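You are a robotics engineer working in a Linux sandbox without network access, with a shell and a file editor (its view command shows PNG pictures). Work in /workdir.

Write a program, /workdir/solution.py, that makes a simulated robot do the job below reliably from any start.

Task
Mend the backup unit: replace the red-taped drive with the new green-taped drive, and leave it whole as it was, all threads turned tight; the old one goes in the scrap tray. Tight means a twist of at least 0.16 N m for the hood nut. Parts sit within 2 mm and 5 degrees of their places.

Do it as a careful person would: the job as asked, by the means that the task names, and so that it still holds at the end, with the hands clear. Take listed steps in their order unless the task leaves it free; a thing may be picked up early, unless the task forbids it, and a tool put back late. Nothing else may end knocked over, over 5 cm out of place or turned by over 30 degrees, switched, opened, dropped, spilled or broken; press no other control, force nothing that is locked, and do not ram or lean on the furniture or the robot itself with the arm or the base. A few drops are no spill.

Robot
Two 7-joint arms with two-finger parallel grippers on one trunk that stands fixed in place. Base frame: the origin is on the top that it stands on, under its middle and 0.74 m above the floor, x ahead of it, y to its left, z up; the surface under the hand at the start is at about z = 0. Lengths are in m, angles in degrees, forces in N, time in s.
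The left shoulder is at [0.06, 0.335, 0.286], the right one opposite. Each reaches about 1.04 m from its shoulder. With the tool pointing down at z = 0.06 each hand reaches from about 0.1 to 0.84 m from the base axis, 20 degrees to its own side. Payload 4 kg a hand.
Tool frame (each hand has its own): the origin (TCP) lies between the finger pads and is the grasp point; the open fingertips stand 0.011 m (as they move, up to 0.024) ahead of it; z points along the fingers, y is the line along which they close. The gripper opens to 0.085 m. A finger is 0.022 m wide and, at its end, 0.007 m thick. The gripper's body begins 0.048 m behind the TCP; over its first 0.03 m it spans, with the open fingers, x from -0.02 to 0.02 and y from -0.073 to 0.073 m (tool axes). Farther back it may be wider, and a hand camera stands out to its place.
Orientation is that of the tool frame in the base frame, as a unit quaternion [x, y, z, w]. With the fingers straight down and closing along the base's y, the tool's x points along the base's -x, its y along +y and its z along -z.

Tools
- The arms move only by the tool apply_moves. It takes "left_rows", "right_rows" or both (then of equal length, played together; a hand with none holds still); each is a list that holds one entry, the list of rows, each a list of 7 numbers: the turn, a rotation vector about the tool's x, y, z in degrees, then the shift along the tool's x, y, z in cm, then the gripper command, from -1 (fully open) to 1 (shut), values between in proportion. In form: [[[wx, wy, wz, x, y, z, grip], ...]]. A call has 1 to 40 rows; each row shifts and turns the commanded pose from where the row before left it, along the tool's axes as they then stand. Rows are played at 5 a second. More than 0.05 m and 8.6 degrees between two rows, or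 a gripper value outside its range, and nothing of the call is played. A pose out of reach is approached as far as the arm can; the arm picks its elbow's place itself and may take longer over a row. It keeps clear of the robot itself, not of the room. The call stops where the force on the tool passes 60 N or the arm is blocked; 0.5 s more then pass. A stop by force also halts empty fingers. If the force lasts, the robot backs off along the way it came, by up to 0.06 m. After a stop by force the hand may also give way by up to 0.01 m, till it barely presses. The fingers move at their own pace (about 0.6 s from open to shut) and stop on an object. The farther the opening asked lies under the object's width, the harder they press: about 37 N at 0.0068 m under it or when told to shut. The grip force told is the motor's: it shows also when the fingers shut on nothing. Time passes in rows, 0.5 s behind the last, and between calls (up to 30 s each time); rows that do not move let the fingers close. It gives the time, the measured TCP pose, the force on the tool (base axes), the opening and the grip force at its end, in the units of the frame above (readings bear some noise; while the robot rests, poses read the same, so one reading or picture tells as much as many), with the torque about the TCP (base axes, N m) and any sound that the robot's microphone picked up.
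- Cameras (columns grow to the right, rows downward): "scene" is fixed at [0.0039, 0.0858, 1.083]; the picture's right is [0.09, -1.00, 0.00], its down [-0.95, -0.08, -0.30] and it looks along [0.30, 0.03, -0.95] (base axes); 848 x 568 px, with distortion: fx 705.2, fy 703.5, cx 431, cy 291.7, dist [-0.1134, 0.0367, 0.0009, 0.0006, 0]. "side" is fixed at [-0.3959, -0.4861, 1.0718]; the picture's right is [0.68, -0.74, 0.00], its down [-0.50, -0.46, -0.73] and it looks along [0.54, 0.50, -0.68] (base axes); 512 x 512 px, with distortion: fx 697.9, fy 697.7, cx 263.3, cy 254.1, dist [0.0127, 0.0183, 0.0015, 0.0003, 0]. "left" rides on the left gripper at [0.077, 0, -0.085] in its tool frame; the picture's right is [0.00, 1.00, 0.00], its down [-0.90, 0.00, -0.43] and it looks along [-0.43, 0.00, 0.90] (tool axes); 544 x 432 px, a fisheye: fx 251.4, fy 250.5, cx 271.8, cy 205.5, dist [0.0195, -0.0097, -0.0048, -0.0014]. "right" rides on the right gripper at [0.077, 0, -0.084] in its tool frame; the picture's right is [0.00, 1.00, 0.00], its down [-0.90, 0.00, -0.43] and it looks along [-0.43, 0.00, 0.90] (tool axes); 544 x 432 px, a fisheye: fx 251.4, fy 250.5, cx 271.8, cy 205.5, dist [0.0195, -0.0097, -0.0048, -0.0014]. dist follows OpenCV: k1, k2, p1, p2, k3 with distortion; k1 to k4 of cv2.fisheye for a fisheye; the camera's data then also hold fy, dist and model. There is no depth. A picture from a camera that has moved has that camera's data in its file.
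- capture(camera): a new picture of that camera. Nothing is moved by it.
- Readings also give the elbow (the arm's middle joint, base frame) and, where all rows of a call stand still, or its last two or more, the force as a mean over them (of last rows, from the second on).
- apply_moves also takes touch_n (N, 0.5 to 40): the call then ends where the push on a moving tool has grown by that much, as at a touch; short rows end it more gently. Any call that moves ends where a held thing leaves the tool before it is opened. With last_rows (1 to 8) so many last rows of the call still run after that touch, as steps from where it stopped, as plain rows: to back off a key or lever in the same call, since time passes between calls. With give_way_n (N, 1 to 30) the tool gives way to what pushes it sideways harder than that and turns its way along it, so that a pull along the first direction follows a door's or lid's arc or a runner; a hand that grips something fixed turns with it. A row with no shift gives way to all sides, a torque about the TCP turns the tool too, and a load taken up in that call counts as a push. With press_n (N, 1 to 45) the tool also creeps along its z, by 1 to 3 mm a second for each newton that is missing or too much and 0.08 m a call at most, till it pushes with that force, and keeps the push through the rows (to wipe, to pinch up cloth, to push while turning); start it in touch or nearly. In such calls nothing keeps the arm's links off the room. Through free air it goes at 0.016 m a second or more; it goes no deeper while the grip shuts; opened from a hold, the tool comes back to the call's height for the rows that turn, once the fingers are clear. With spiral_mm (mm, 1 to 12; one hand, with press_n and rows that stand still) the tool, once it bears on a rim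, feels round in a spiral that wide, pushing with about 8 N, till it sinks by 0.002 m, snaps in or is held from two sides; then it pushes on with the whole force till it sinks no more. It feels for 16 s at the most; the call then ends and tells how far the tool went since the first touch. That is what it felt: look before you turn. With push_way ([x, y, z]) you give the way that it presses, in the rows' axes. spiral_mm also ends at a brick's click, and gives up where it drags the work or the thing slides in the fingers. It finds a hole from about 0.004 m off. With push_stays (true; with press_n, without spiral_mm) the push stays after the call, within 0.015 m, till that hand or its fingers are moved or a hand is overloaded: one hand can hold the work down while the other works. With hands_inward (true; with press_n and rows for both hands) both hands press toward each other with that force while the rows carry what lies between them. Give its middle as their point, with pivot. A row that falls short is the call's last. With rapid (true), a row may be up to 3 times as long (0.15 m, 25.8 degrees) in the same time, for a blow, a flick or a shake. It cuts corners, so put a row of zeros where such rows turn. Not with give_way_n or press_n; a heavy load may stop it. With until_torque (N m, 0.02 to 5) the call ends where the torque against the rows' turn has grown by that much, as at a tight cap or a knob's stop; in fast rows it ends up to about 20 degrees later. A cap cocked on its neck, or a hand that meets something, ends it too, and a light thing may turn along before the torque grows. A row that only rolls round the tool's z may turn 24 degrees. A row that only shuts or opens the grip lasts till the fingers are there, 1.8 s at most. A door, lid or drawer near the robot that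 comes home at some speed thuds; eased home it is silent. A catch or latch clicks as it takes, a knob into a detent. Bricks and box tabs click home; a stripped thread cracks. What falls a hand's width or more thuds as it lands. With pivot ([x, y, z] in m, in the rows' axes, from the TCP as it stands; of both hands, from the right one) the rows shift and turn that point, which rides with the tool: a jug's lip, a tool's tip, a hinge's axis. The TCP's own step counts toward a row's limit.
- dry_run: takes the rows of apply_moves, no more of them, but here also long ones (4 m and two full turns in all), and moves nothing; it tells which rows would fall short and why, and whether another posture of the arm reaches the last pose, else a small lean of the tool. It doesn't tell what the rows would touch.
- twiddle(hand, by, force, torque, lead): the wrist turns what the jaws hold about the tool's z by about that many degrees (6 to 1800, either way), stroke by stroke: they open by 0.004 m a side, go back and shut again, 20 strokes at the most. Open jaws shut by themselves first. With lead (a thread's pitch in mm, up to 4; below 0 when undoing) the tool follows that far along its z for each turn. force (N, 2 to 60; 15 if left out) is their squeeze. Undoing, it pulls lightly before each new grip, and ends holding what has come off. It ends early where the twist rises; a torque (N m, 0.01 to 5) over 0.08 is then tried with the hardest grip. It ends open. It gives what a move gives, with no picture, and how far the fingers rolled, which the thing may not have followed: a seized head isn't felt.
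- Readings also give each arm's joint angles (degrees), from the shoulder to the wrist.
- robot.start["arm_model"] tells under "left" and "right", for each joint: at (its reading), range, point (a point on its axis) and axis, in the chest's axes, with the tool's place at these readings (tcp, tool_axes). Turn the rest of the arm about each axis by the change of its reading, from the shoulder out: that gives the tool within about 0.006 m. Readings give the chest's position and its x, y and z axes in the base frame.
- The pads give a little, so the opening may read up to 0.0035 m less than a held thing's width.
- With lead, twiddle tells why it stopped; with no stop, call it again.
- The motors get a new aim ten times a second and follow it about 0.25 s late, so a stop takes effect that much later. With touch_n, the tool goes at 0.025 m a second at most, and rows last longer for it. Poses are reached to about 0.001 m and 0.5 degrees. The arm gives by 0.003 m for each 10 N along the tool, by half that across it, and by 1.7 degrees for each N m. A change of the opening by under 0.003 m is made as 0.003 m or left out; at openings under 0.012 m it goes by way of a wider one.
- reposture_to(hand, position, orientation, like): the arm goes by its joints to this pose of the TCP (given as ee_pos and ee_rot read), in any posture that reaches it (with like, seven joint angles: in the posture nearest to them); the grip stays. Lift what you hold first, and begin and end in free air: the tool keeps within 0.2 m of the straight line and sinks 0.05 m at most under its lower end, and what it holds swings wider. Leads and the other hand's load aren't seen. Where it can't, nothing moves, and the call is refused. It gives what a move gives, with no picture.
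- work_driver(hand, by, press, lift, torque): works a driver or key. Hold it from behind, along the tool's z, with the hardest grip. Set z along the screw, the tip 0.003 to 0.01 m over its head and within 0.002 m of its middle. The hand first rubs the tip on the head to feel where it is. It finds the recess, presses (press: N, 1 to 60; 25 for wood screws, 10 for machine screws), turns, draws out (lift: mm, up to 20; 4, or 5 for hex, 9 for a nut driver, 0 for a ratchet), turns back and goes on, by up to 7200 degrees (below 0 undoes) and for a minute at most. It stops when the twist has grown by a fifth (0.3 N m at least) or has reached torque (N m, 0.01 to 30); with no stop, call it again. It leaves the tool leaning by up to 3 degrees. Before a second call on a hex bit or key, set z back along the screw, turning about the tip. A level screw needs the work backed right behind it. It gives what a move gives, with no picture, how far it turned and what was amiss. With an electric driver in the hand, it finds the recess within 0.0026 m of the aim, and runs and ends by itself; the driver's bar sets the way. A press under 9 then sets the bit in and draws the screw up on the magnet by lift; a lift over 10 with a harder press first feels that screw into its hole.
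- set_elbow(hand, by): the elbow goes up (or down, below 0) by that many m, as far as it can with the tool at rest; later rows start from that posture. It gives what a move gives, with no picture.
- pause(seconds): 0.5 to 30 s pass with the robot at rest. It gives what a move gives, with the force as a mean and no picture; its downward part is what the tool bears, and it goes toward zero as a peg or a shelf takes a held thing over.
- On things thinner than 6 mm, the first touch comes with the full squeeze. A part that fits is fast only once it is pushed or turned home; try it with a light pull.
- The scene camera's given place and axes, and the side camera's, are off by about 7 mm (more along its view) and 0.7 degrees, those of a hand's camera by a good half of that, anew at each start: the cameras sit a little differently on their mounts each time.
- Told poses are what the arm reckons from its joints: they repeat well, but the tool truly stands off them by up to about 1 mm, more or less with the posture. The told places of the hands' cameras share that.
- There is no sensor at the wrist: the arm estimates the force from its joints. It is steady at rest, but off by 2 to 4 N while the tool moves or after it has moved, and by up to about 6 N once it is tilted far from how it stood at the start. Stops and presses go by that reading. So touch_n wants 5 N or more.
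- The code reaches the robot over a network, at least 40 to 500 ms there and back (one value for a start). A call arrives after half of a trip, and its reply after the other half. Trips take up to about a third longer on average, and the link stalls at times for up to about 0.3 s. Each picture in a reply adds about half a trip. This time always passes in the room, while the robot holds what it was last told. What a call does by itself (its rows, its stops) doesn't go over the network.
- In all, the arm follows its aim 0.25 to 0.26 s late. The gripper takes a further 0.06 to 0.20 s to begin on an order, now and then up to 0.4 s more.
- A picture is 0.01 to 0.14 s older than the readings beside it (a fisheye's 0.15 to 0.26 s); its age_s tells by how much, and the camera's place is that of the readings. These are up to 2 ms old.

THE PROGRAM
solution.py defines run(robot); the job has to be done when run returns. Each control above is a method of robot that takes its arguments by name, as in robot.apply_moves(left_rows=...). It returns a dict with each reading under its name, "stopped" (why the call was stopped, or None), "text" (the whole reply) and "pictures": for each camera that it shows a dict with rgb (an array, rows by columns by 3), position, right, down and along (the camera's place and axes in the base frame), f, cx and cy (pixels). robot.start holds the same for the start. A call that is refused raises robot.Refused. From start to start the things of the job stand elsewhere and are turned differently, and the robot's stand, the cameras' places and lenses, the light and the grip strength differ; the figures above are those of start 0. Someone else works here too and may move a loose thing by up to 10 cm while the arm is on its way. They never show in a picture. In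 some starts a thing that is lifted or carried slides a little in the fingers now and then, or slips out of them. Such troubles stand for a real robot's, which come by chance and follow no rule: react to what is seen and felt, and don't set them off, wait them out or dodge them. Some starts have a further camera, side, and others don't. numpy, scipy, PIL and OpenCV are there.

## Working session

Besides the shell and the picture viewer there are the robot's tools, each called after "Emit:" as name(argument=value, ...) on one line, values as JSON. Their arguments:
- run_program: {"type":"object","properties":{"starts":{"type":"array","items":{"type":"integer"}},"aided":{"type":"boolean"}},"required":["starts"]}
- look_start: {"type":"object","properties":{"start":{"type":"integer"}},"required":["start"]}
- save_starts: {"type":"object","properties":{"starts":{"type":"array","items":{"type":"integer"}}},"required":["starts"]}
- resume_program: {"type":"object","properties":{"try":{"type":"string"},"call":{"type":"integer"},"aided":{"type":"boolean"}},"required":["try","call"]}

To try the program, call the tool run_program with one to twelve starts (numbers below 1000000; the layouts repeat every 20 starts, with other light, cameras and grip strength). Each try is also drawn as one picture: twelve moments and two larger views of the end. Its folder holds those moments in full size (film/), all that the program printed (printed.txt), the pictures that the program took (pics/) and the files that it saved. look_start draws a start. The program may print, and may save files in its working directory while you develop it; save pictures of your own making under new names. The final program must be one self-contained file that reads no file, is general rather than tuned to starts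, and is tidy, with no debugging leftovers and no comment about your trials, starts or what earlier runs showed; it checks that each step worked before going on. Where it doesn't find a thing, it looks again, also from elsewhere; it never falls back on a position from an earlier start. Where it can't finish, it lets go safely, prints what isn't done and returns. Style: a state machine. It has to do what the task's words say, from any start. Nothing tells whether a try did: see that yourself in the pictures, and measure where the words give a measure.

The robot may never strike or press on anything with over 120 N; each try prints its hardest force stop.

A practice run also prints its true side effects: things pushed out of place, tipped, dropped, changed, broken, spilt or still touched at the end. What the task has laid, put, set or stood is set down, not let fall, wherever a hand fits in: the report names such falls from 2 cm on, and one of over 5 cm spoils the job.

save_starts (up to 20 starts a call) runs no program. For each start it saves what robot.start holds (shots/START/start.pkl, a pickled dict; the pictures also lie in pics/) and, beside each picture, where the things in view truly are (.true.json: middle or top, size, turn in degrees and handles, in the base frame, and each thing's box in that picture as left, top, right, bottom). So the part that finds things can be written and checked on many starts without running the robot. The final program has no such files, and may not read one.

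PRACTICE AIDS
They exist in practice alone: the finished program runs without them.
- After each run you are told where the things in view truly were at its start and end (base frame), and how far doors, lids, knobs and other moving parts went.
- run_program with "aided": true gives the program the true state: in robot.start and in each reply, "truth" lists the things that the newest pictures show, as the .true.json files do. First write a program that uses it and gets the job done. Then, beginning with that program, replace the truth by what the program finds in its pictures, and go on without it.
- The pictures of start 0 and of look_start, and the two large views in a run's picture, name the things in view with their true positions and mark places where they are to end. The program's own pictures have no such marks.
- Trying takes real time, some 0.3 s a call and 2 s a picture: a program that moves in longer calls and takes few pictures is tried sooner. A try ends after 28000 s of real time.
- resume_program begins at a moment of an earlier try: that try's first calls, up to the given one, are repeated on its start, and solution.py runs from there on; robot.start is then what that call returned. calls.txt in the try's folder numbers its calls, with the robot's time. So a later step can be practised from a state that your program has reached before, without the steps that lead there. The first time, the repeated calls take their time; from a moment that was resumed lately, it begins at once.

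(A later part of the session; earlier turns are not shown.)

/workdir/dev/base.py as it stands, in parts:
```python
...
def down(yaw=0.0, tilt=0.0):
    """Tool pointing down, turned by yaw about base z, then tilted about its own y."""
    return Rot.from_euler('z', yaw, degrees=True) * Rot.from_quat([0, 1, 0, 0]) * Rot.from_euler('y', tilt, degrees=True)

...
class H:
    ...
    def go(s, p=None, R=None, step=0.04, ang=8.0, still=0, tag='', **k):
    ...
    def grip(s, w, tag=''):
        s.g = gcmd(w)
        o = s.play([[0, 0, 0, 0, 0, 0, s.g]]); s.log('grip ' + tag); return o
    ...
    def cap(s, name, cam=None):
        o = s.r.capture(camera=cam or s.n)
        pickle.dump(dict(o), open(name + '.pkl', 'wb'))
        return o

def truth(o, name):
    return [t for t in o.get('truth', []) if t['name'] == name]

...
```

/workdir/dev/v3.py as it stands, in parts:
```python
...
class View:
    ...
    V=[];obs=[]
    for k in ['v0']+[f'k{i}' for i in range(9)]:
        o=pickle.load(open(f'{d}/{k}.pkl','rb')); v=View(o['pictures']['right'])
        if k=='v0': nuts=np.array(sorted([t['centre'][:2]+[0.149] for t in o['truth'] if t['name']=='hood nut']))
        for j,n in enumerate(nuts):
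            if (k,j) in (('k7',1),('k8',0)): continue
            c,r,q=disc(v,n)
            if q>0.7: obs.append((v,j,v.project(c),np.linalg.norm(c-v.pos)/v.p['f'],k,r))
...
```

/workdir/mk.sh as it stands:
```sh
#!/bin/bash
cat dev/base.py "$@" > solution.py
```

View /workdir/a.png

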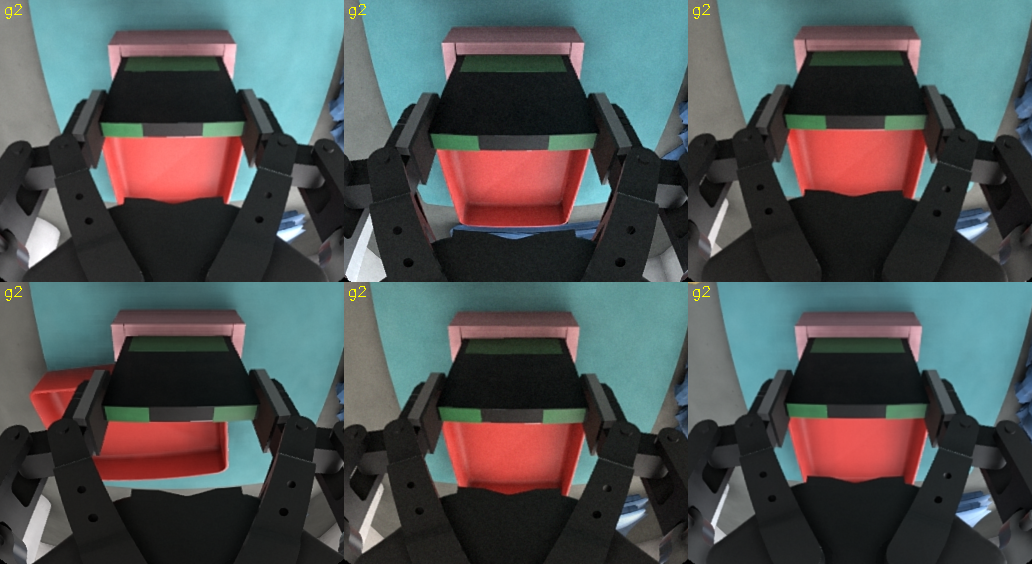

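```bash
cd /workdir; python - <<'E'
src=open('/workdir/dev/v2.py').read()
src=src.replace("for k in ['v0']+[f'k{i}' for i in range(9)]:\n        o=pickle.load(open(f'{d}/{k}.pkl','rb')); v=View(o['pictures']['right'])",
"""for k in ['v0']+[f'k{i}' for i in range(9)]:
        o=pickle.load(open(f'{d}/{k}.pkl','rb')); p=o['pictures']['right']
        if k!='v0':
            rr=pickle.load(open(f'{d}/r{k[1]}.pkl','rb')); Rc=np.array([p['right'],p['down'],p['along']]).T
            p['position']=np.array(rr['right_ee_pos'])+Rc@(Rot.from_euler('yxz',[0,-25.47,90],degrees=True).inv().apply([0.077,0,-0.0844]))
        v=View(p)""").replace("        for j,n in enumerate(nuts):","        for j,n in enumerate(nuts):\n            if k=='v0': continue")
open('/workdir/dev/v3.py','w').write(src)
E
python dev/v3.py
```

```text
start1 16 m [-0.88  0.95 -8.22] [0.33 0.38 0.35] c err [-0.11 -0.04] yaw 0.10 dz -0.11 rms 0.14 max 0.34
start10 16 m [-0.08  0.23  8.87] [-0.35  0.67 -0.09] c err [-0.2   0.13] yaw 0.08 dz 0.10 rms 0.10 max 0.27
start11 16 m [ 1.64  2.61 -9.7 ] [ 0.02  0.26 -0.11] c err [-0.73  0.46] yaw 0.06 dz -0.14 rms 0.11 max 0.22
start18 16 m [-3.65  2.79 -0.39] [0.25 0.01 0.29] c err [ 0.14 -0.43] yaw 0.06 dz -0.04 rms 0.11 max 0.23
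start2 16 m [ 1.84  0.14 -4.52] [ 0.05 -0.21  0.29] c err [-0.67  0.02] yaw -0.36 dz -0.07 rms 0.13 max 0.35
start3 16 m [ 2.3  -1.24  5.61] [-0.36  0.32  0.15] c err [-0.21  0.2 ] yaw -0.05 dz 0.11 rms 0.11 max 0.24
start4 16 m [ 1.04  0.32 -9.72] [-0.35  0.26  0.1 ] c err [-0.05 -0.28] yaw -0.00 dz -0.11 rms 0.08 max 0.19
start5 16 m [ 2.99 -2.99 -0.46] [0.05 0.51 0.  ] c err [-0.48 -0.08] yaw -0.03 dz 0.01 rms 0.09 max 0.24
start6 16 m [-0.97  0.11  2.79] [-0.24  0.1   0.04] c err [-0.83 -0.58] yaw -0.03 dz 0.07 rms 0.13 max 0.24
start7 16 m [1.39 0.39 1.65] [-0.33 -0.02 -0.08] c err [ 0.37 -0.38] yaw 0.01 dz 0.05 rms 0.14 max 0.30
start8 16 m [-0.4  -1.75  3.08] [-0.4   0.25 -0.2 ] c err [0.03 0.33] yaw 0.04 dz 0.08 rms 0.14 max 0.37
start9 16 m [ 0.92  1.06 -1.86] [-0.07  0.   -0.08] c err [-0.36 -0.28] yaw -0.09 dz -0.07 rms 0.09 max 0.17
[0.35 0.44 0.66 1.8  1.82 2.74 0.1  0.1  2.74 0.7 ]
```

```bash
cd /workdir; cat > dev/e13.py <<'E'
H.log = lambda s, tag: None
def run(robot):
    A = H(robot, 'right'); L = H(robot, 'left'); f = open('log.txt', 'w')
    T = {t['name']: t for t in robot.start['truth']}
    c = np.array(T['backup unit case']['centre'][:2])
    last = [None]
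    def log(tag):
        extra = [l for l in A.o['text'].split('\n') if not l.startswith(('left_', 'right_', 'chest', 't:', 'head'))]
        for t in A.o.get('truth', []):
            if t['name'] == 'green-taped drive':
                q = A.R.inv().apply(np.array(t['centre']) - A.p)
                if last[0] is None or np.linalg.norm(q - last[0]) > 0.0018 or extra:
                    print(f"{A.o['t']:.0f} {tag} w={A.w*1000:.1f}/{A.o['right_grip_force']} {t['centre']} y{t['yaw']} t{t['tilt']} inhand {np.round(q*1000)} {A.o['stopped']} {extra}", file=f); last[0] = q
    L.go([0.38, 0.62, 0.40])
    A.go([c[0], c[1]-0.05, 0.33], down(-90))
    g = np.array(truth(A.cap('g0'), 'green-taped drive')[0]['centre'])
    A.go([g[0], g[1], 0.22], still=1)
    g = np.array(truth(A.cap('g1'), 'green-taped drive')[0]['centre'])
    A.go([g[0], g[1], 0.093]); A.grip(0); log('grip'); A.cap('g2')
    A.go([g[0], g[1], 0.2]); log('up')
    for k in range(22):
        for p in ([c[0]+.13, g[1], .2], [c[0]+.13, c[1]+.03, .2], [c[0]+.13, g[1], .13]):
            A.go(p); log('carry')
            if A.w < 0.06: break
        if A.w < 0.06: break
    A.cap('g3'); A.go([c[0]+.1, c[1]-.1, 0.3], still=3); A.cap('g4'); log('end'); f.close()
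E
./mk.sh dev/e13.py
```

```text
(no output)
```

Emit:
run_program(starts=[3,11,23,31,12,13,14,15,16,17,19,20], aided=true)

```text
start 3: the program ran to its end; ended at 52 s after 40 calls; force stops 0; side effects: none; picture: runs/014_start3/film.png
truly, at the start (base frame, m): black hood middle [0.29, 0.1, 0.123], turned -90.0 degrees; green-taped drive middle [0.325, -0.05, 0.058], turned -90.0 degrees; hood nut middle [0.29, 0.166, 0.141], turned -90.0 degrees; hood nut middle [0.29, 0.034, 0.141], turned -90.0 degrees; scrap top [0.325, -0.185, 0.012], turned -90.0 degrees; drive leaflet middle [0.609, 0.269, 0.133], turned -90.0 degrees; rumpled work t-shirt middle [0.592, -0.107, 0.044], its own corners (two of the hem, then the upper outer ends) [[0.498, -0.115, 0.003], [0.602, -0.089, 0.002], [0.511, -0.236, 0.012], [0.523, -0.048, 0.001]], the middle of its top edge [0.702, -0.139, 0.005], 12% lying open; scrap tray middle [0.325, -0.185, 0.026], turned -90.0 degrees; backup unit case middle [0.29, 0.1, 0.077], turned -90.0 degrees; teal work board middle [0.345, 0.1, 0.019], turned -90.0 degrees
truly, at the end (base frame, m): black hood middle [0.29, 0.1, 0.123], turned -90.0 degrees; green-taped drive middle [0.497, 0.004, 0.011], turned 0.0 degrees; hood nut middle [0.29, 0.166, 0.141], turned -90.0 degrees; hood nut middle [0.29, 0.034, 0.141], turned -90.0 degrees; scrap top [0.325, -0.185, 0.012], turned -90.0 degrees; backup unit case middle [0.29, 0.1, 0.077], turned -90.0 degrees; teal work board middle [0.345, 0.1, 0.019], turned -90.0 degrees; scrap tray middle [0.325, -0.185, 0.026], turned -90.0 degrees; rumpled work t-shirt middle [0.593, -0.102, 0.04], its own corners (two of the hem, then the upper outer ends) [[0.498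, -0.115, 0.002], [0.603, -0.088, 0.002], [0.513, -0.237, 0.012], [0.523, -0.049, 0.001]], the middle of its top edge [0.702, -0.139, 0.005], 13% lying open; drive leaflet middle [0.609, 0.269, 0.133], turned -90.0 degrees

start 11: the program ran to its end; ended at 25 s after 20 calls; force stops 0; side effects: none; picture: runs/014_start11/film.png
truly, at the start (base frame, m): black hood middle [0.29, 0.1, 0.123], turned -90.0 degrees; green-taped drive middle [0.325, -0.05, 0.058], turned -90.0 degrees; hood nut middle [0.29, 0.166, 0.141], turned -90.0 degrees; hood nut middle [0.29, 0.034, 0.141], turned -90.0 degrees; scrap top [0.325, -0.185, 0.012], turned -90.0 degrees; drive leaflet middle [0.605, 0.337, 0.133], turned -88.0 degrees; rumpled work t-shirt middle [0.592, -0.107, 0.044], its own corners (two of the hem, then the upper outer ends) [[0.498, -0.115, 0.003], [0.602, -0.089, 0.002], [0.511, -0.236, 0.012], [0.523, -0.048, 0.001]], the middle of its top edge [0.702, -0.139, 0.005], 12% lying open; scrap tray middle [0.325, -0.185, 0.026], turned -90.0 degrees; backup unit case middle [0.29, 0.1, 0.077], turned -90.0 degrees; teal work board middle [0.345, 0.1, 0.019], turned -90.0 degrees
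truly, at the end (base frame, m): black hood middle [0.29, 0.1, 0.123], turned -90.0 degrees; green-taped drive middle [0.421, -0.034, 0.058], turned -90.0 degrees; hood nut middle [0.29, 0.166, 0.141], turned -90.0 degrees; hood nut middle [0.29, 0.034, 0.141], turned -90.0 degrees; scrap top [0.325, -0.185, 0.012], turned -90.0 degrees; backup unit case middle [0.29, 0.1, 0.077], turned -90.0 degrees; teal work board middle [0.345, 0.1, 0.019], turned -90.0 degrees; rumpled work t-shirt middle [0.592, -0.107, 0.044], its own corners (two of the hem, then the upper outer ends) [[0.498, -0.115, 0.003], [0.602, -0.089, 0.002], [0.511, -0.236, 0.012], [0.523, -0.048, 0.001]], the middle of its top edge [0.702, -0.139, 0.005], 12% lying open; scrap tray middle [0.325, -0.185, 0.026], turned -90.0 degrees

start 23: the program ran to its end; ended at 27 s after 20 calls; force stops 0; side effects: none; picture: runs/014_start23/film.png
truly, at the start (base frame, m): black hood middle [0.29, 0.1, 0.123], turned -90.0 degrees; green-taped drive middle [0.325, -0.05, 0.058], turned -90.0 degrees; hood nut middle [0.29, 0.166, 0.141], turned -90.0 degrees; hood nut middle [0.29, 0.034, 0.141], turned -90.0 degrees; scrap top [0.325, -0.185, 0.012], turned -90.0 degrees; drive leaflet middle [0.609, 0.269, 0.133], turned -90.0 degrees; scrap tray middle [0.325, -0.185, 0.026], turned -90.0 degrees; backup unit case middle [0.29, 0.1, 0.077], turned -90.0 degrees; rumpled work t-shirt middle [0.592, -0.107, 0.044], its own corners (two of the hem, then the upper outer ends) [[0.498, -0.115, 0.003], [0.602, -0.089, 0.002], [0.511, -0.236, 0.012], [0.523, -0.048, 0.001]], the middle of its top edge [0.702, -0.139, 0.005], 12% lying open; teal work board middle [0.345, 0.1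, 0.019], turned -90.0 degrees
truly, at the end (base frame, m): black hood middle [0.29, 0.1, 0.123], turned -90.0 degrees; green-taped drive middle [0.421, 0.002, 0.058], turned -90.0 degrees; hood nut middle [0.29, 0.166, 0.141], turned -90.0 degrees; hood nut middle [0.29, 0.034, 0.141], turned -90.0 degrees; scrap top [0.325, -0.185, 0.012], turned -90.0 degrees; backup unit case middle [0.29, 0.1, 0.077], turned -90.0 degrees; teal work board middle [0.345, 0.1, 0.019], turned -90.0 degrees; rumpled work t-shirt middle [0.592, -0.107, 0.044], its own corners (two of the hem, then the upper outer ends) [[0.498, -0.115, 0.003], [0.602, -0.089, 0.002], [0.511, -0.236, 0.012], [0.523, -0.048, 0.001]], the middle of its top edge [0.702, -0.139, 0.005], 12% lying open; scrap tray middle [0.325, -0.185, 0.026], turned -90.0 degrees; drive leaflet middle [0.609, 0.269, 0.133], turned -90.0 degrees

start 31: the program ran to its end; ended at 34 s after 25 calls; force stops 0; side effects: none; picture: runs/014_start31/film.png
truly, at the start (base frame, m): black hood middle [0.29, 0.1, 0.123], turned -90.0 degrees; green-taped drive middle [0.325, -0.05, 0.058], turned -90.0 degrees; hood nut middle [0.29, 0.166, 0.141], turned -90.0 degrees; hood nut middle [0.29, 0.034, 0.141], turned -90.0 degrees; scrap top [0.325, -0.185, 0.012], turned -90.0 degrees; scrap tray middle [0.325, -0.185, 0.026], turned -90.0 degrees; drive leaflet middle [0.605, 0.337, 0.133], turned -88.0 degrees; backup unit case middle [0.29, 0.1, 0.077], turned -90.0 degrees; rumpled work t-shirt middle [0.592, -0.107, 0.044], its own corners (two of the hem, then the upper outer ends) [[0.498, -0.115, 0.003], [0.602, -0.089, 0.002], [0.511, -0.236, 0.012], [0.523, -0.048, 0.001]], the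 middle of its top edge [0.702, -0.139, 0.005], 12% lying open; teal work board middle [0.345, 0.1, 0.019], turned -90.0 degrees
truly, at the end (base frame, m): black hood middle [0.29, 0.1, 0.123], turned -90.0 degrees; green-taped drive middle [0.513, 0.034, 0.01], turned 0.0 degrees; hood nut middle [0.29, 0.166, 0.141], turned -90.0 degrees; hood nut middle [0.29, 0.034, 0.141], turned -90.0 degrees; scrap top [0.325, -0.185, 0.012], turned -90.0 degrees; backup unit case middle [0.29, 0.1, 0.077], turned -90.0 degrees; teal work board middle [0.345, 0.1, 0.019], turned -90.0 degrees; rumpled work t-shirt middle [0.592, -0.107, 0.043], its own corners (two of the hem, then the upper outer ends) [[0.498, -0.115, 0.003], [0.602, -0.089, 0.002], [0.512, -0.237, 0.012], [0.523, -0.048, 0.001]], the middle of its top edge [0.702, -0.139, 0.005], 12% lying open; scrap tray middle [0.325, -0.185, 0.026], turned -90.0 degrees

start 12: the program ran to its end; ended at 137 s after 78 calls; force stops 0; side effects: bu new is still touched; picture: runs/014_start12/film.png
truly, at the start (base frame, m): black hood middle [0.24, 0.15, 0.123], turned -90.0 degrees; green-taped drive middle [0.275, 0.0, 0.058], turned -90.0 degrees; hood nut middle [0.24, 0.216, 0.141], turned -90.0 degrees; hood nut middle [0.24, 0.084, 0.141], turned -90.0 degrees; scrap top [0.275, -0.135, 0.012], turned -90.0 degrees; rumpled work t-shirt middle [0.542, -0.057, 0.044], its own corners (two of the hem, then the upper outer ends) [[0.448, -0.065, 0.003], [0.552, -0.039, 0.002], [0.461, -0.186, 0.012], [0.473, 0.002, 0.001]], the middle of its top edge [0.652, -0.089, 0.005], 12% lying open; drive leaflet middle [0.572, 0.268, 0.133], turned -88.0 degrees; scrap tray middle [0.275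, -0.135, 0.026], turned -90.0 degrees; backup unit case middle [0.24, 0.15, 0.077], turned -90.0 degrees; teal work board middle [0.295, 0.15, 0.019], turned -90.0 degrees
truly, at the end (base frame, m): black hood middle [0.24, 0.15, 0.123], turned -90.0 degrees; green-taped drive middle [0.341, 0.05, 0.265], turned -90.0 degrees; hood nut middle [0.24, 0.216, 0.141], turned -90.0 degrees; hood nut middle [0.24, 0.084, 0.141], turned -90.0 degrees; scrap top [0.275, -0.135, 0.012], turned -90.0 degrees; backup unit case middle [0.24, 0.15, 0.077], turned -90.0 degrees; teal work board middle [0.295, 0.15, 0.019], turned -90.0 degrees; rumpled work t-shirt middle [0.542, -0.057, 0.044], its own corners (two of the hem, then the upper outer ends) [[0.448, -0.065, 0.003], [0.552, -0.039, 0.002], [0.461, -0.186, 0.012], [0.473, 0.002, 0.001]], the middle of its top edge [0.652, -0.089, 0.005], 12% lying open; scrap tray middle [0.275, -0.135, 0.026], turned -90.0 degrees; drive leaflet middle [0.572, 0.268, 0.133], turned -88.0 degrees

start 13: the program ran to its end; ended at 32 s after 20 calls; force stops 0; side effects: none; picture: runs/014_start13/film.png
truly, at the start (base frame, m): black hood middle [0.29, 0.2, 0.123], turned -90.0 degrees; green-taped drive middle [0.325, 0.05, 0.058], turned -90.0 degrees; hood nut middle [0.29, 0.266, 0.141], turned -90.0 degrees; hood nut middle [0.29, 0.134, 0.141], turned -90.0 degrees; scrap top [0.325, -0.085, 0.012], turned -90.0 degrees; rumpled work t-shirt middle [0.592, -0.007, 0.044], its own corners (two of the hem, then the upper outer ends) [[0.498, -0.015, 0.003], [0.602, 0.011, 0.002], [0.511, -0.136, 0.012], [0.523, 0.052, 0.001]], the middle of its top edge [0.702, -0.039, 0.005], 12% lying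 open; backup unit case middle [0.29, 0.2, 0.077], turned -90.0 degrees; teal work board middle [0.345, 0.2, 0.019], turned -90.0 degrees; drive leaflet middle [0.63, 0.403, 0.133], turned -91.0 degrees; scrap tray middle [0.325, -0.085, 0.026], turned -90.0 degrees
truly, at the end (base frame, m): black hood middle [0.29, 0.2, 0.123], turned -90.0 degrees; green-taped drive middle [0.42, 0.215, 0.058], turned -90.0 degrees; hood nut middle [0.29, 0.266, 0.141], turned -90.0 degrees; hood nut middle [0.29, 0.134, 0.141], turned -90.0 degrees; scrap top [0.325, -0.085, 0.012], turned -90.0 degrees; backup unit case middle [0.29, 0.2, 0.077], turned -90.0 degrees; teal work board middle [0.345, 0.2, 0.019], turned -90.0 degrees; rumpled work t-shirt middle [0.592, -0.007, 0.044], its own corners (two of the hem, then the upper outer ends) [[0.498, -0.015, 0.003], [0.602, 0.011, 0.002], [0.511, -0.136, 0.012], [0.523, 0.052, 0.001]], the middle of its top edge [0.702, -0.039, 0.005], 12% lying open; scrap tray middle [0.325, -0.085, 0.026], turned -90.0 degrees; drive leaflet middle [0.63, 0.403, 0.133], turned -91.0 degrees

start 14: the program ran to its end; ended at 145 s after 78 calls; force stops 0; side effects: bu new is still touched; picture: runs/014_start14/film.png
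truly, at the start (base frame, m): black hood middle [0.24, 0.05, 0.123], turned -90.0 degrees; green-taped drive middle [0.275, -0.1, 0.058], turned -90.0 degrees; hood nut middle [0.24, 0.116, 0.141], turned -90.0 degrees; hood nut middle [0.24, -0.016, 0.141], turned -90.0 degrees; scrap top [0.275, -0.235, 0.012], turned -90.0 degrees; drive leaflet middle [0.582, 0.214, 0.133], turned -89.0 degrees; scrap tray middle [0.275, -0.235, 0.026], turned -90.0 degrees; rumpled work t-shirt middle [0.542, -0.157, 0.044], its own corners (two of the hem, then the upper outer ends) [[0.448, -0.165, 0.003], [0.552, -0.139, 0.002], [0.461, -0.286, 0.012], [0.473, -0.098, 0.001]], the middle of its top edge [0.652, -0.189, 0.005], 12% lying open; backup unit case middle [0.24, 0.05, 0.077], turned -90.0 degrees; teal work board middle [0.295, 0.05, 0.019], turned -90.0 degrees
truly, at the end (base frame, m): black hood middle [0.24, 0.05, 0.123], turned -90.0 degrees; green-taped drive middle [0.34, -0.05, 0.265], turned -90.0 degrees; hood nut middle [0.24, 0.116, 0.141], turned -90.0 degrees; hood nut middle [0.24, -0.016, 0.141], turned -90.0 degrees; scrap top [0.275, -0.235, 0.012], turned -90.0 degrees; backup unit case middle [0.24, 0.05, 0.077], turned -90.0 degrees; teal work board middle [0.295, 0.05, 0.019], turned -90.0 degrees; rumpled work t-shirt middle [0.542, -0.157, 0.044], its own corners (two of the hem, then the upper outer ends) [[0.448, -0.165, 0.003], [0.552, -0.139, 0.002], [0.461, -0.286, 0.012], [0.473, -0.098, 0.001]], the middle of its top edge [0.652, -0.189, 0.005], 12% lying open; scrap tray middle [0.275, -0.235, 0.026], turned -90.0 degrees; drive leaflet middle [0.582, 0.214, 0.133], turned -89.0 degrees

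start 15: the program ran to its end; ended at 31 s after 20 calls; force stops 0; side effects: none; picture: runs/014_start15/film.png
truly, at the start (base frame, m): black hood middle [0.24, 0.1, 0.123], turned -90.0 degrees; green-taped drive middle [0.275, -0.05, 0.058], turned -90.0 degrees; hood nut middle [0.24, 0.166, 0.141], turned -90.0 degrees; hood nut middle [0.24, 0.034, 0.141], turned -90.0 degrees; scrap top [0.275, -0.185, 0.012], turned -90.0 degrees; drive leaflet middle [0.565, 0.213, 0.133], turned -86.0 degrees; rumpled work t-shirt middle [0.542, -0.107, 0.044], its own corners (two of the hem, then the upper outer ends) [[0.448, -0.115, 0.003], [0.552, -0.089, 0.002], [0.461, -0.236, 0.012], [0.473, -0.048, 0.001]], the middle of its top edge [0.652, -0.139, 0.005], 12% lying open; scrap tray middle [0.275, -0.185, 0.026], turned -90.0 degrees; backup unit case middle [0.24, 0.1, 0.077], turned -90.0 degrees; teal work board middle [0.295, 0.1, 0.019], turned -90.0 degrees
truly, at the end (base frame, m): black hood middle [0.24, 0.1, 0.123], turned -90.0 degrees; green-taped drive middle [0.369, 0.127, 0.013], turned 139.0 degrees; hood nut middle [0.24, 0.166, 0.141], turned -90.0 degrees; hood nut middle [0.24, 0.034, 0.141], turned -90.0 degrees; scrap top [0.275, -0.185, 0.012], turned -90.0 degrees; backup unit case middle [0.24, 0.1, 0.077], turned -90.0 degrees; teal work board middle [0.295, 0.1, 0.019], turned -90.0 degrees; rumpled work t-shirt middle [0.542, -0.107, 0.044], its own corners (two of the hem, then the upper outer ends) [[0.448, -0.115, 0.003], [0.552, -0.089, 0.002], [0.461, -0.236, 0.012], [0.473, -0.048, 0.001]], the middle of its top edge [0.652, -0.139, 0.005], 12% lying open; scrap tray middle [0.275, -0.185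, 0.026], turned -90.0 degrees; drive leaflet middle [0.565, 0.213, 0.133], turned -86.0 degrees

start 16: the program ran to its end; ended at 143 s after 78 calls; force stops 0; side effects: bu new is still touched; picture: runs/014_start16/film.png
truly, at the start (base frame, m): black hood middle [0.29, 0.15, 0.123], turned -90.0 degrees; green-taped drive middle [0.325, 0.0, 0.058], turned -90.0 degrees; hood nut middle [0.29, 0.216, 0.141], turned -90.0 degrees; hood nut middle [0.29, 0.084, 0.141], turned -90.0 degrees; scrap top [0.325, -0.135, 0.012], turned -90.0 degrees; scrap tray middle [0.325, -0.135, 0.026], turned -90.0 degrees; backup unit case middle [0.29, 0.15, 0.077], turned -90.0 degrees; teal work board middle [0.345, 0.15, 0.019], turned -90.0 degrees; drive leaflet middle [0.62, 0.321, 0.133], turned -89.0 degrees; rumpled work t-shirt middle [0.592, -0.057, 0.044], its own corners (two of the hem, then the upper outer ends) [[0.498, -0.065, 0.003], [0.602, -0.039, 0.002], [0.511, -0.186, 0.012], [0.523, 0.002, 0.001]], the middle of its top edge [0.702, -0.089, 0.005], 12% lying open
truly, at the end (base frame, m): black hood middle [0.29, 0.15, 0.123], turned -90.0 degrees; green-taped drive middle [0.391, 0.052, 0.265], turned -90.0 degrees; hood nut middle [0.29, 0.216, 0.141], turned -90.0 degrees; hood nut middle [0.29, 0.084, 0.141], turned -90.0 degrees; scrap top [0.325, -0.135, 0.012], turned -90.0 degrees; backup unit case middle [0.29, 0.15, 0.077], turned -90.0 degrees; teal work board middle [0.345, 0.15, 0.019], turned -90.0 degrees; rumpled work t-shirt middle [0.592, -0.057, 0.044], its own corners (two of the hem, then the upper outer ends) [[0.498, -0.065, 0.003], [0.602, -0.039, 0.002], [0.511, -0.186, 0.012], [0.523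, 0.002, 0.001]], the middle of its top edge [0.702, -0.089, 0.005], 12% lying open; scrap tray middle [0.325, -0.135, 0.026], turned -90.0 degrees; drive leaflet middle [0.62, 0.321, 0.133], turned -89.0 degrees

start 17: the program ran to its end; ended at 111 s after 78 calls; force stops 0; side effects: bu new is still touched; picture: runs/014_start17/film.png
truly, at the start (base frame, m): black hood middle [0.29, 0.1, 0.123], turned -90.0 degrees; green-taped drive middle [0.325, -0.05, 0.058], turned -90.0 degrees; hood nut middle [0.29, 0.166, 0.141], turned -90.0 degrees; hood nut middle [0.29, 0.034, 0.141], turned -90.0 degrees; scrap top [0.325, -0.185, 0.012], turned -90.0 degrees; scrap tray middle [0.325, -0.185, 0.026], turned -90.0 degrees; backup unit case middle [0.29, 0.1, 0.077], turned -90.0 degrees; teal work board middle [0.345, 0.1, 0.019], turned -90.0 degrees; rumpled work t-shirt middle [0.592, -0.107, 0.044], its own corners (two of the hem, then the upper outer ends) [[0.498, -0.115, 0.003], [0.602, -0.089, 0.002], [0.511, -0.236, 0.012], [0.523, -0.048, 0.001]], the middle of its top edge [0.702, -0.139, 0.005], 12% lying open; drive leaflet middle [0.615, 0.338, 0.133], turned -87.0 degrees
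truly, at the end (base frame, m): black hood middle [0.29, 0.1, 0.123], turned -90.0 degrees; green-taped drive middle [0.39, 0.0, 0.265], turned -90.0 degrees; hood nut middle [0.29, 0.166, 0.141], turned -90.0 degrees; hood nut middle [0.29, 0.034, 0.141], turned -90.0 degrees; scrap top [0.325, -0.185, 0.012], turned -90.0 degrees; backup unit case middle [0.29, 0.1, 0.077], turned -90.0 degrees; teal work board middle [0.345, 0.1, 0.019], turned -90.0 degrees; rumpled work t-shirt middle [0.592, -0.107, 0.044], its own corners (two of the hem, then the upper outer ends) [[0.498, -0.115, 0.003], [0.602, -0.089, 0.002], [0.511, -0.236, 0.012], [0.523, -0.048, 0.001]], the middle of its top edge [0.702, -0.139, 0.005], 12% lying open; scrap tray middle [0.325, -0.185, 0.026], turned -90.0 degrees

start 19: the program ran to its end; ended at 101 s after 62 calls; force stops 0; side effects: none; picture: runs/014_start19/film.png
truly, at the start (base frame, m): black hood middle [0.29, 0.1, 0.123], turned -90.0 degrees; green-taped drive middle [0.325, -0.05, 0.058], turned -90.0 degrees; hood nut middle [0.29, 0.166, 0.141], turned -90.0 degrees; hood nut middle [0.29, 0.034, 0.141], turned -90.0 degrees; scrap top [0.325, -0.185, 0.012], turned -90.0 degrees; scrap tray middle [0.325, -0.185, 0.026], turned -90.0 degrees; drive leaflet middle [0.617, 0.273, 0.133], turned -86.0 degrees; backup unit case middle [0.29, 0.1, 0.077], turned -90.0 degrees; rumpled work t-shirt middle [0.592, -0.107, 0.044], its own corners (two of the hem, then the upper outer ends) [[0.498, -0.115, 0.003], [0.602, -0.089, 0.002], [0.511, -0.236, 0.012], [0.523, -0.048, 0.001]], the middle of its top edge [0.702, -0.139, 0.005], 12% lying open; teal work board middle [0.345, 0.1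, 0.019], turned -90.0 degrees
truly, at the end (base frame, m): black hood middle [0.29, 0.1, 0.123], turned -90.0 degrees; green-taped drive middle [0.42, 0.029, 0.013], turned 66.0 degrees; hood nut middle [0.29, 0.166, 0.141], turned -90.0 degrees; hood nut middle [0.29, 0.034, 0.141], turned -90.0 degrees; scrap top [0.325, -0.185, 0.012], turned -90.0 degrees; backup unit case middle [0.29, 0.1, 0.077], turned -90.0 degrees; teal work board middle [0.345, 0.1, 0.019], turned -90.0 degrees; rumpled work t-shirt middle [0.592, -0.107, 0.044], its own corners (two of the hem, then the upper outer ends) [[0.498, -0.115, 0.003], [0.602, -0.089, 0.002], [0.511, -0.236, 0.012], [0.523, -0.048, 0.001]], the middle of its top edge [0.702, -0.139, 0.005], 12% lying open; scrap tray middle [0.325, -0.185, 0.026], turned -90.0 degrees; drive leaflet middle [0.617, 0.273, 0.133], turned -86.0 degrees

start 20: the program ran to its end; ended at 41 s after 25 calls; force stops 0; side effects: none; picture: runs/014_start20/film.png
truly, at the start (base frame, m): black hood middle [0.29, 0.15, 0.123], turned -90.0 degrees; green-taped drive middle [0.325, 0.0, 0.058], turned -90.0 degrees; hood nut middle [0.29, 0.216, 0.141], turned -90.0 degrees; hood nut middle [0.29, 0.084, 0.141], turned -90.0 degrees; scrap top [0.325, -0.135, 0.012], turned -90.0 degrees; scrap tray middle [0.325, -0.135, 0.026], turned -90.0 degrees; backup unit case middle [0.29, 0.15, 0.077], turned -90.0 degrees; rumpled work t-shirt middle [0.592, -0.057, 0.044], its own corners (two of the hem, then the upper outer ends) [[0.498, -0.065, 0.003], [0.602, -0.039, 0.002], [0.511, -0.186, 0.012], [0.523, 0.002, 0.001]], the middle of its top edge [0.702, -0.089, 0.005], 12% lying open; teal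 work board middle [0.345, 0.15, 0.019], turned -90.0 degrees; drive leaflet middle [0.624, 0.362, 0.133], turned -93.0 degrees
truly, at the end (base frame, m): black hood middle [0.29, 0.15, 0.123], turned -90.0 degrees; green-taped drive middle [0.421, 0.0, 0.058], turned -90.0 degrees; hood nut middle [0.29, 0.216, 0.141], turned -90.0 degrees; hood nut middle [0.29, 0.084, 0.141], turned -90.0 degrees; scrap top [0.325, -0.135, 0.012], turned -90.0 degrees; backup unit case middle [0.29, 0.15, 0.077], turned -90.0 degrees; teal work board middle [0.345, 0.15, 0.019], turned -90.0 degrees; rumpled work t-shirt middle [0.592, -0.057, 0.044], its own corners (two of the hem, then the upper outer ends) [[0.498, -0.065, 0.003], [0.602, -0.039, 0.002], [0.511, -0.186, 0.012], [0.523, 0.002, 0.001]], the middle of its top edge [0.702, -0.089, 0.005], 12% lying open; scrap tray middle [0.325, -0.135, 0.026], turned -90.0 degrees; drive leaflet middle [0.624, 0.362, 0.133], turned -93.0 degrees
```

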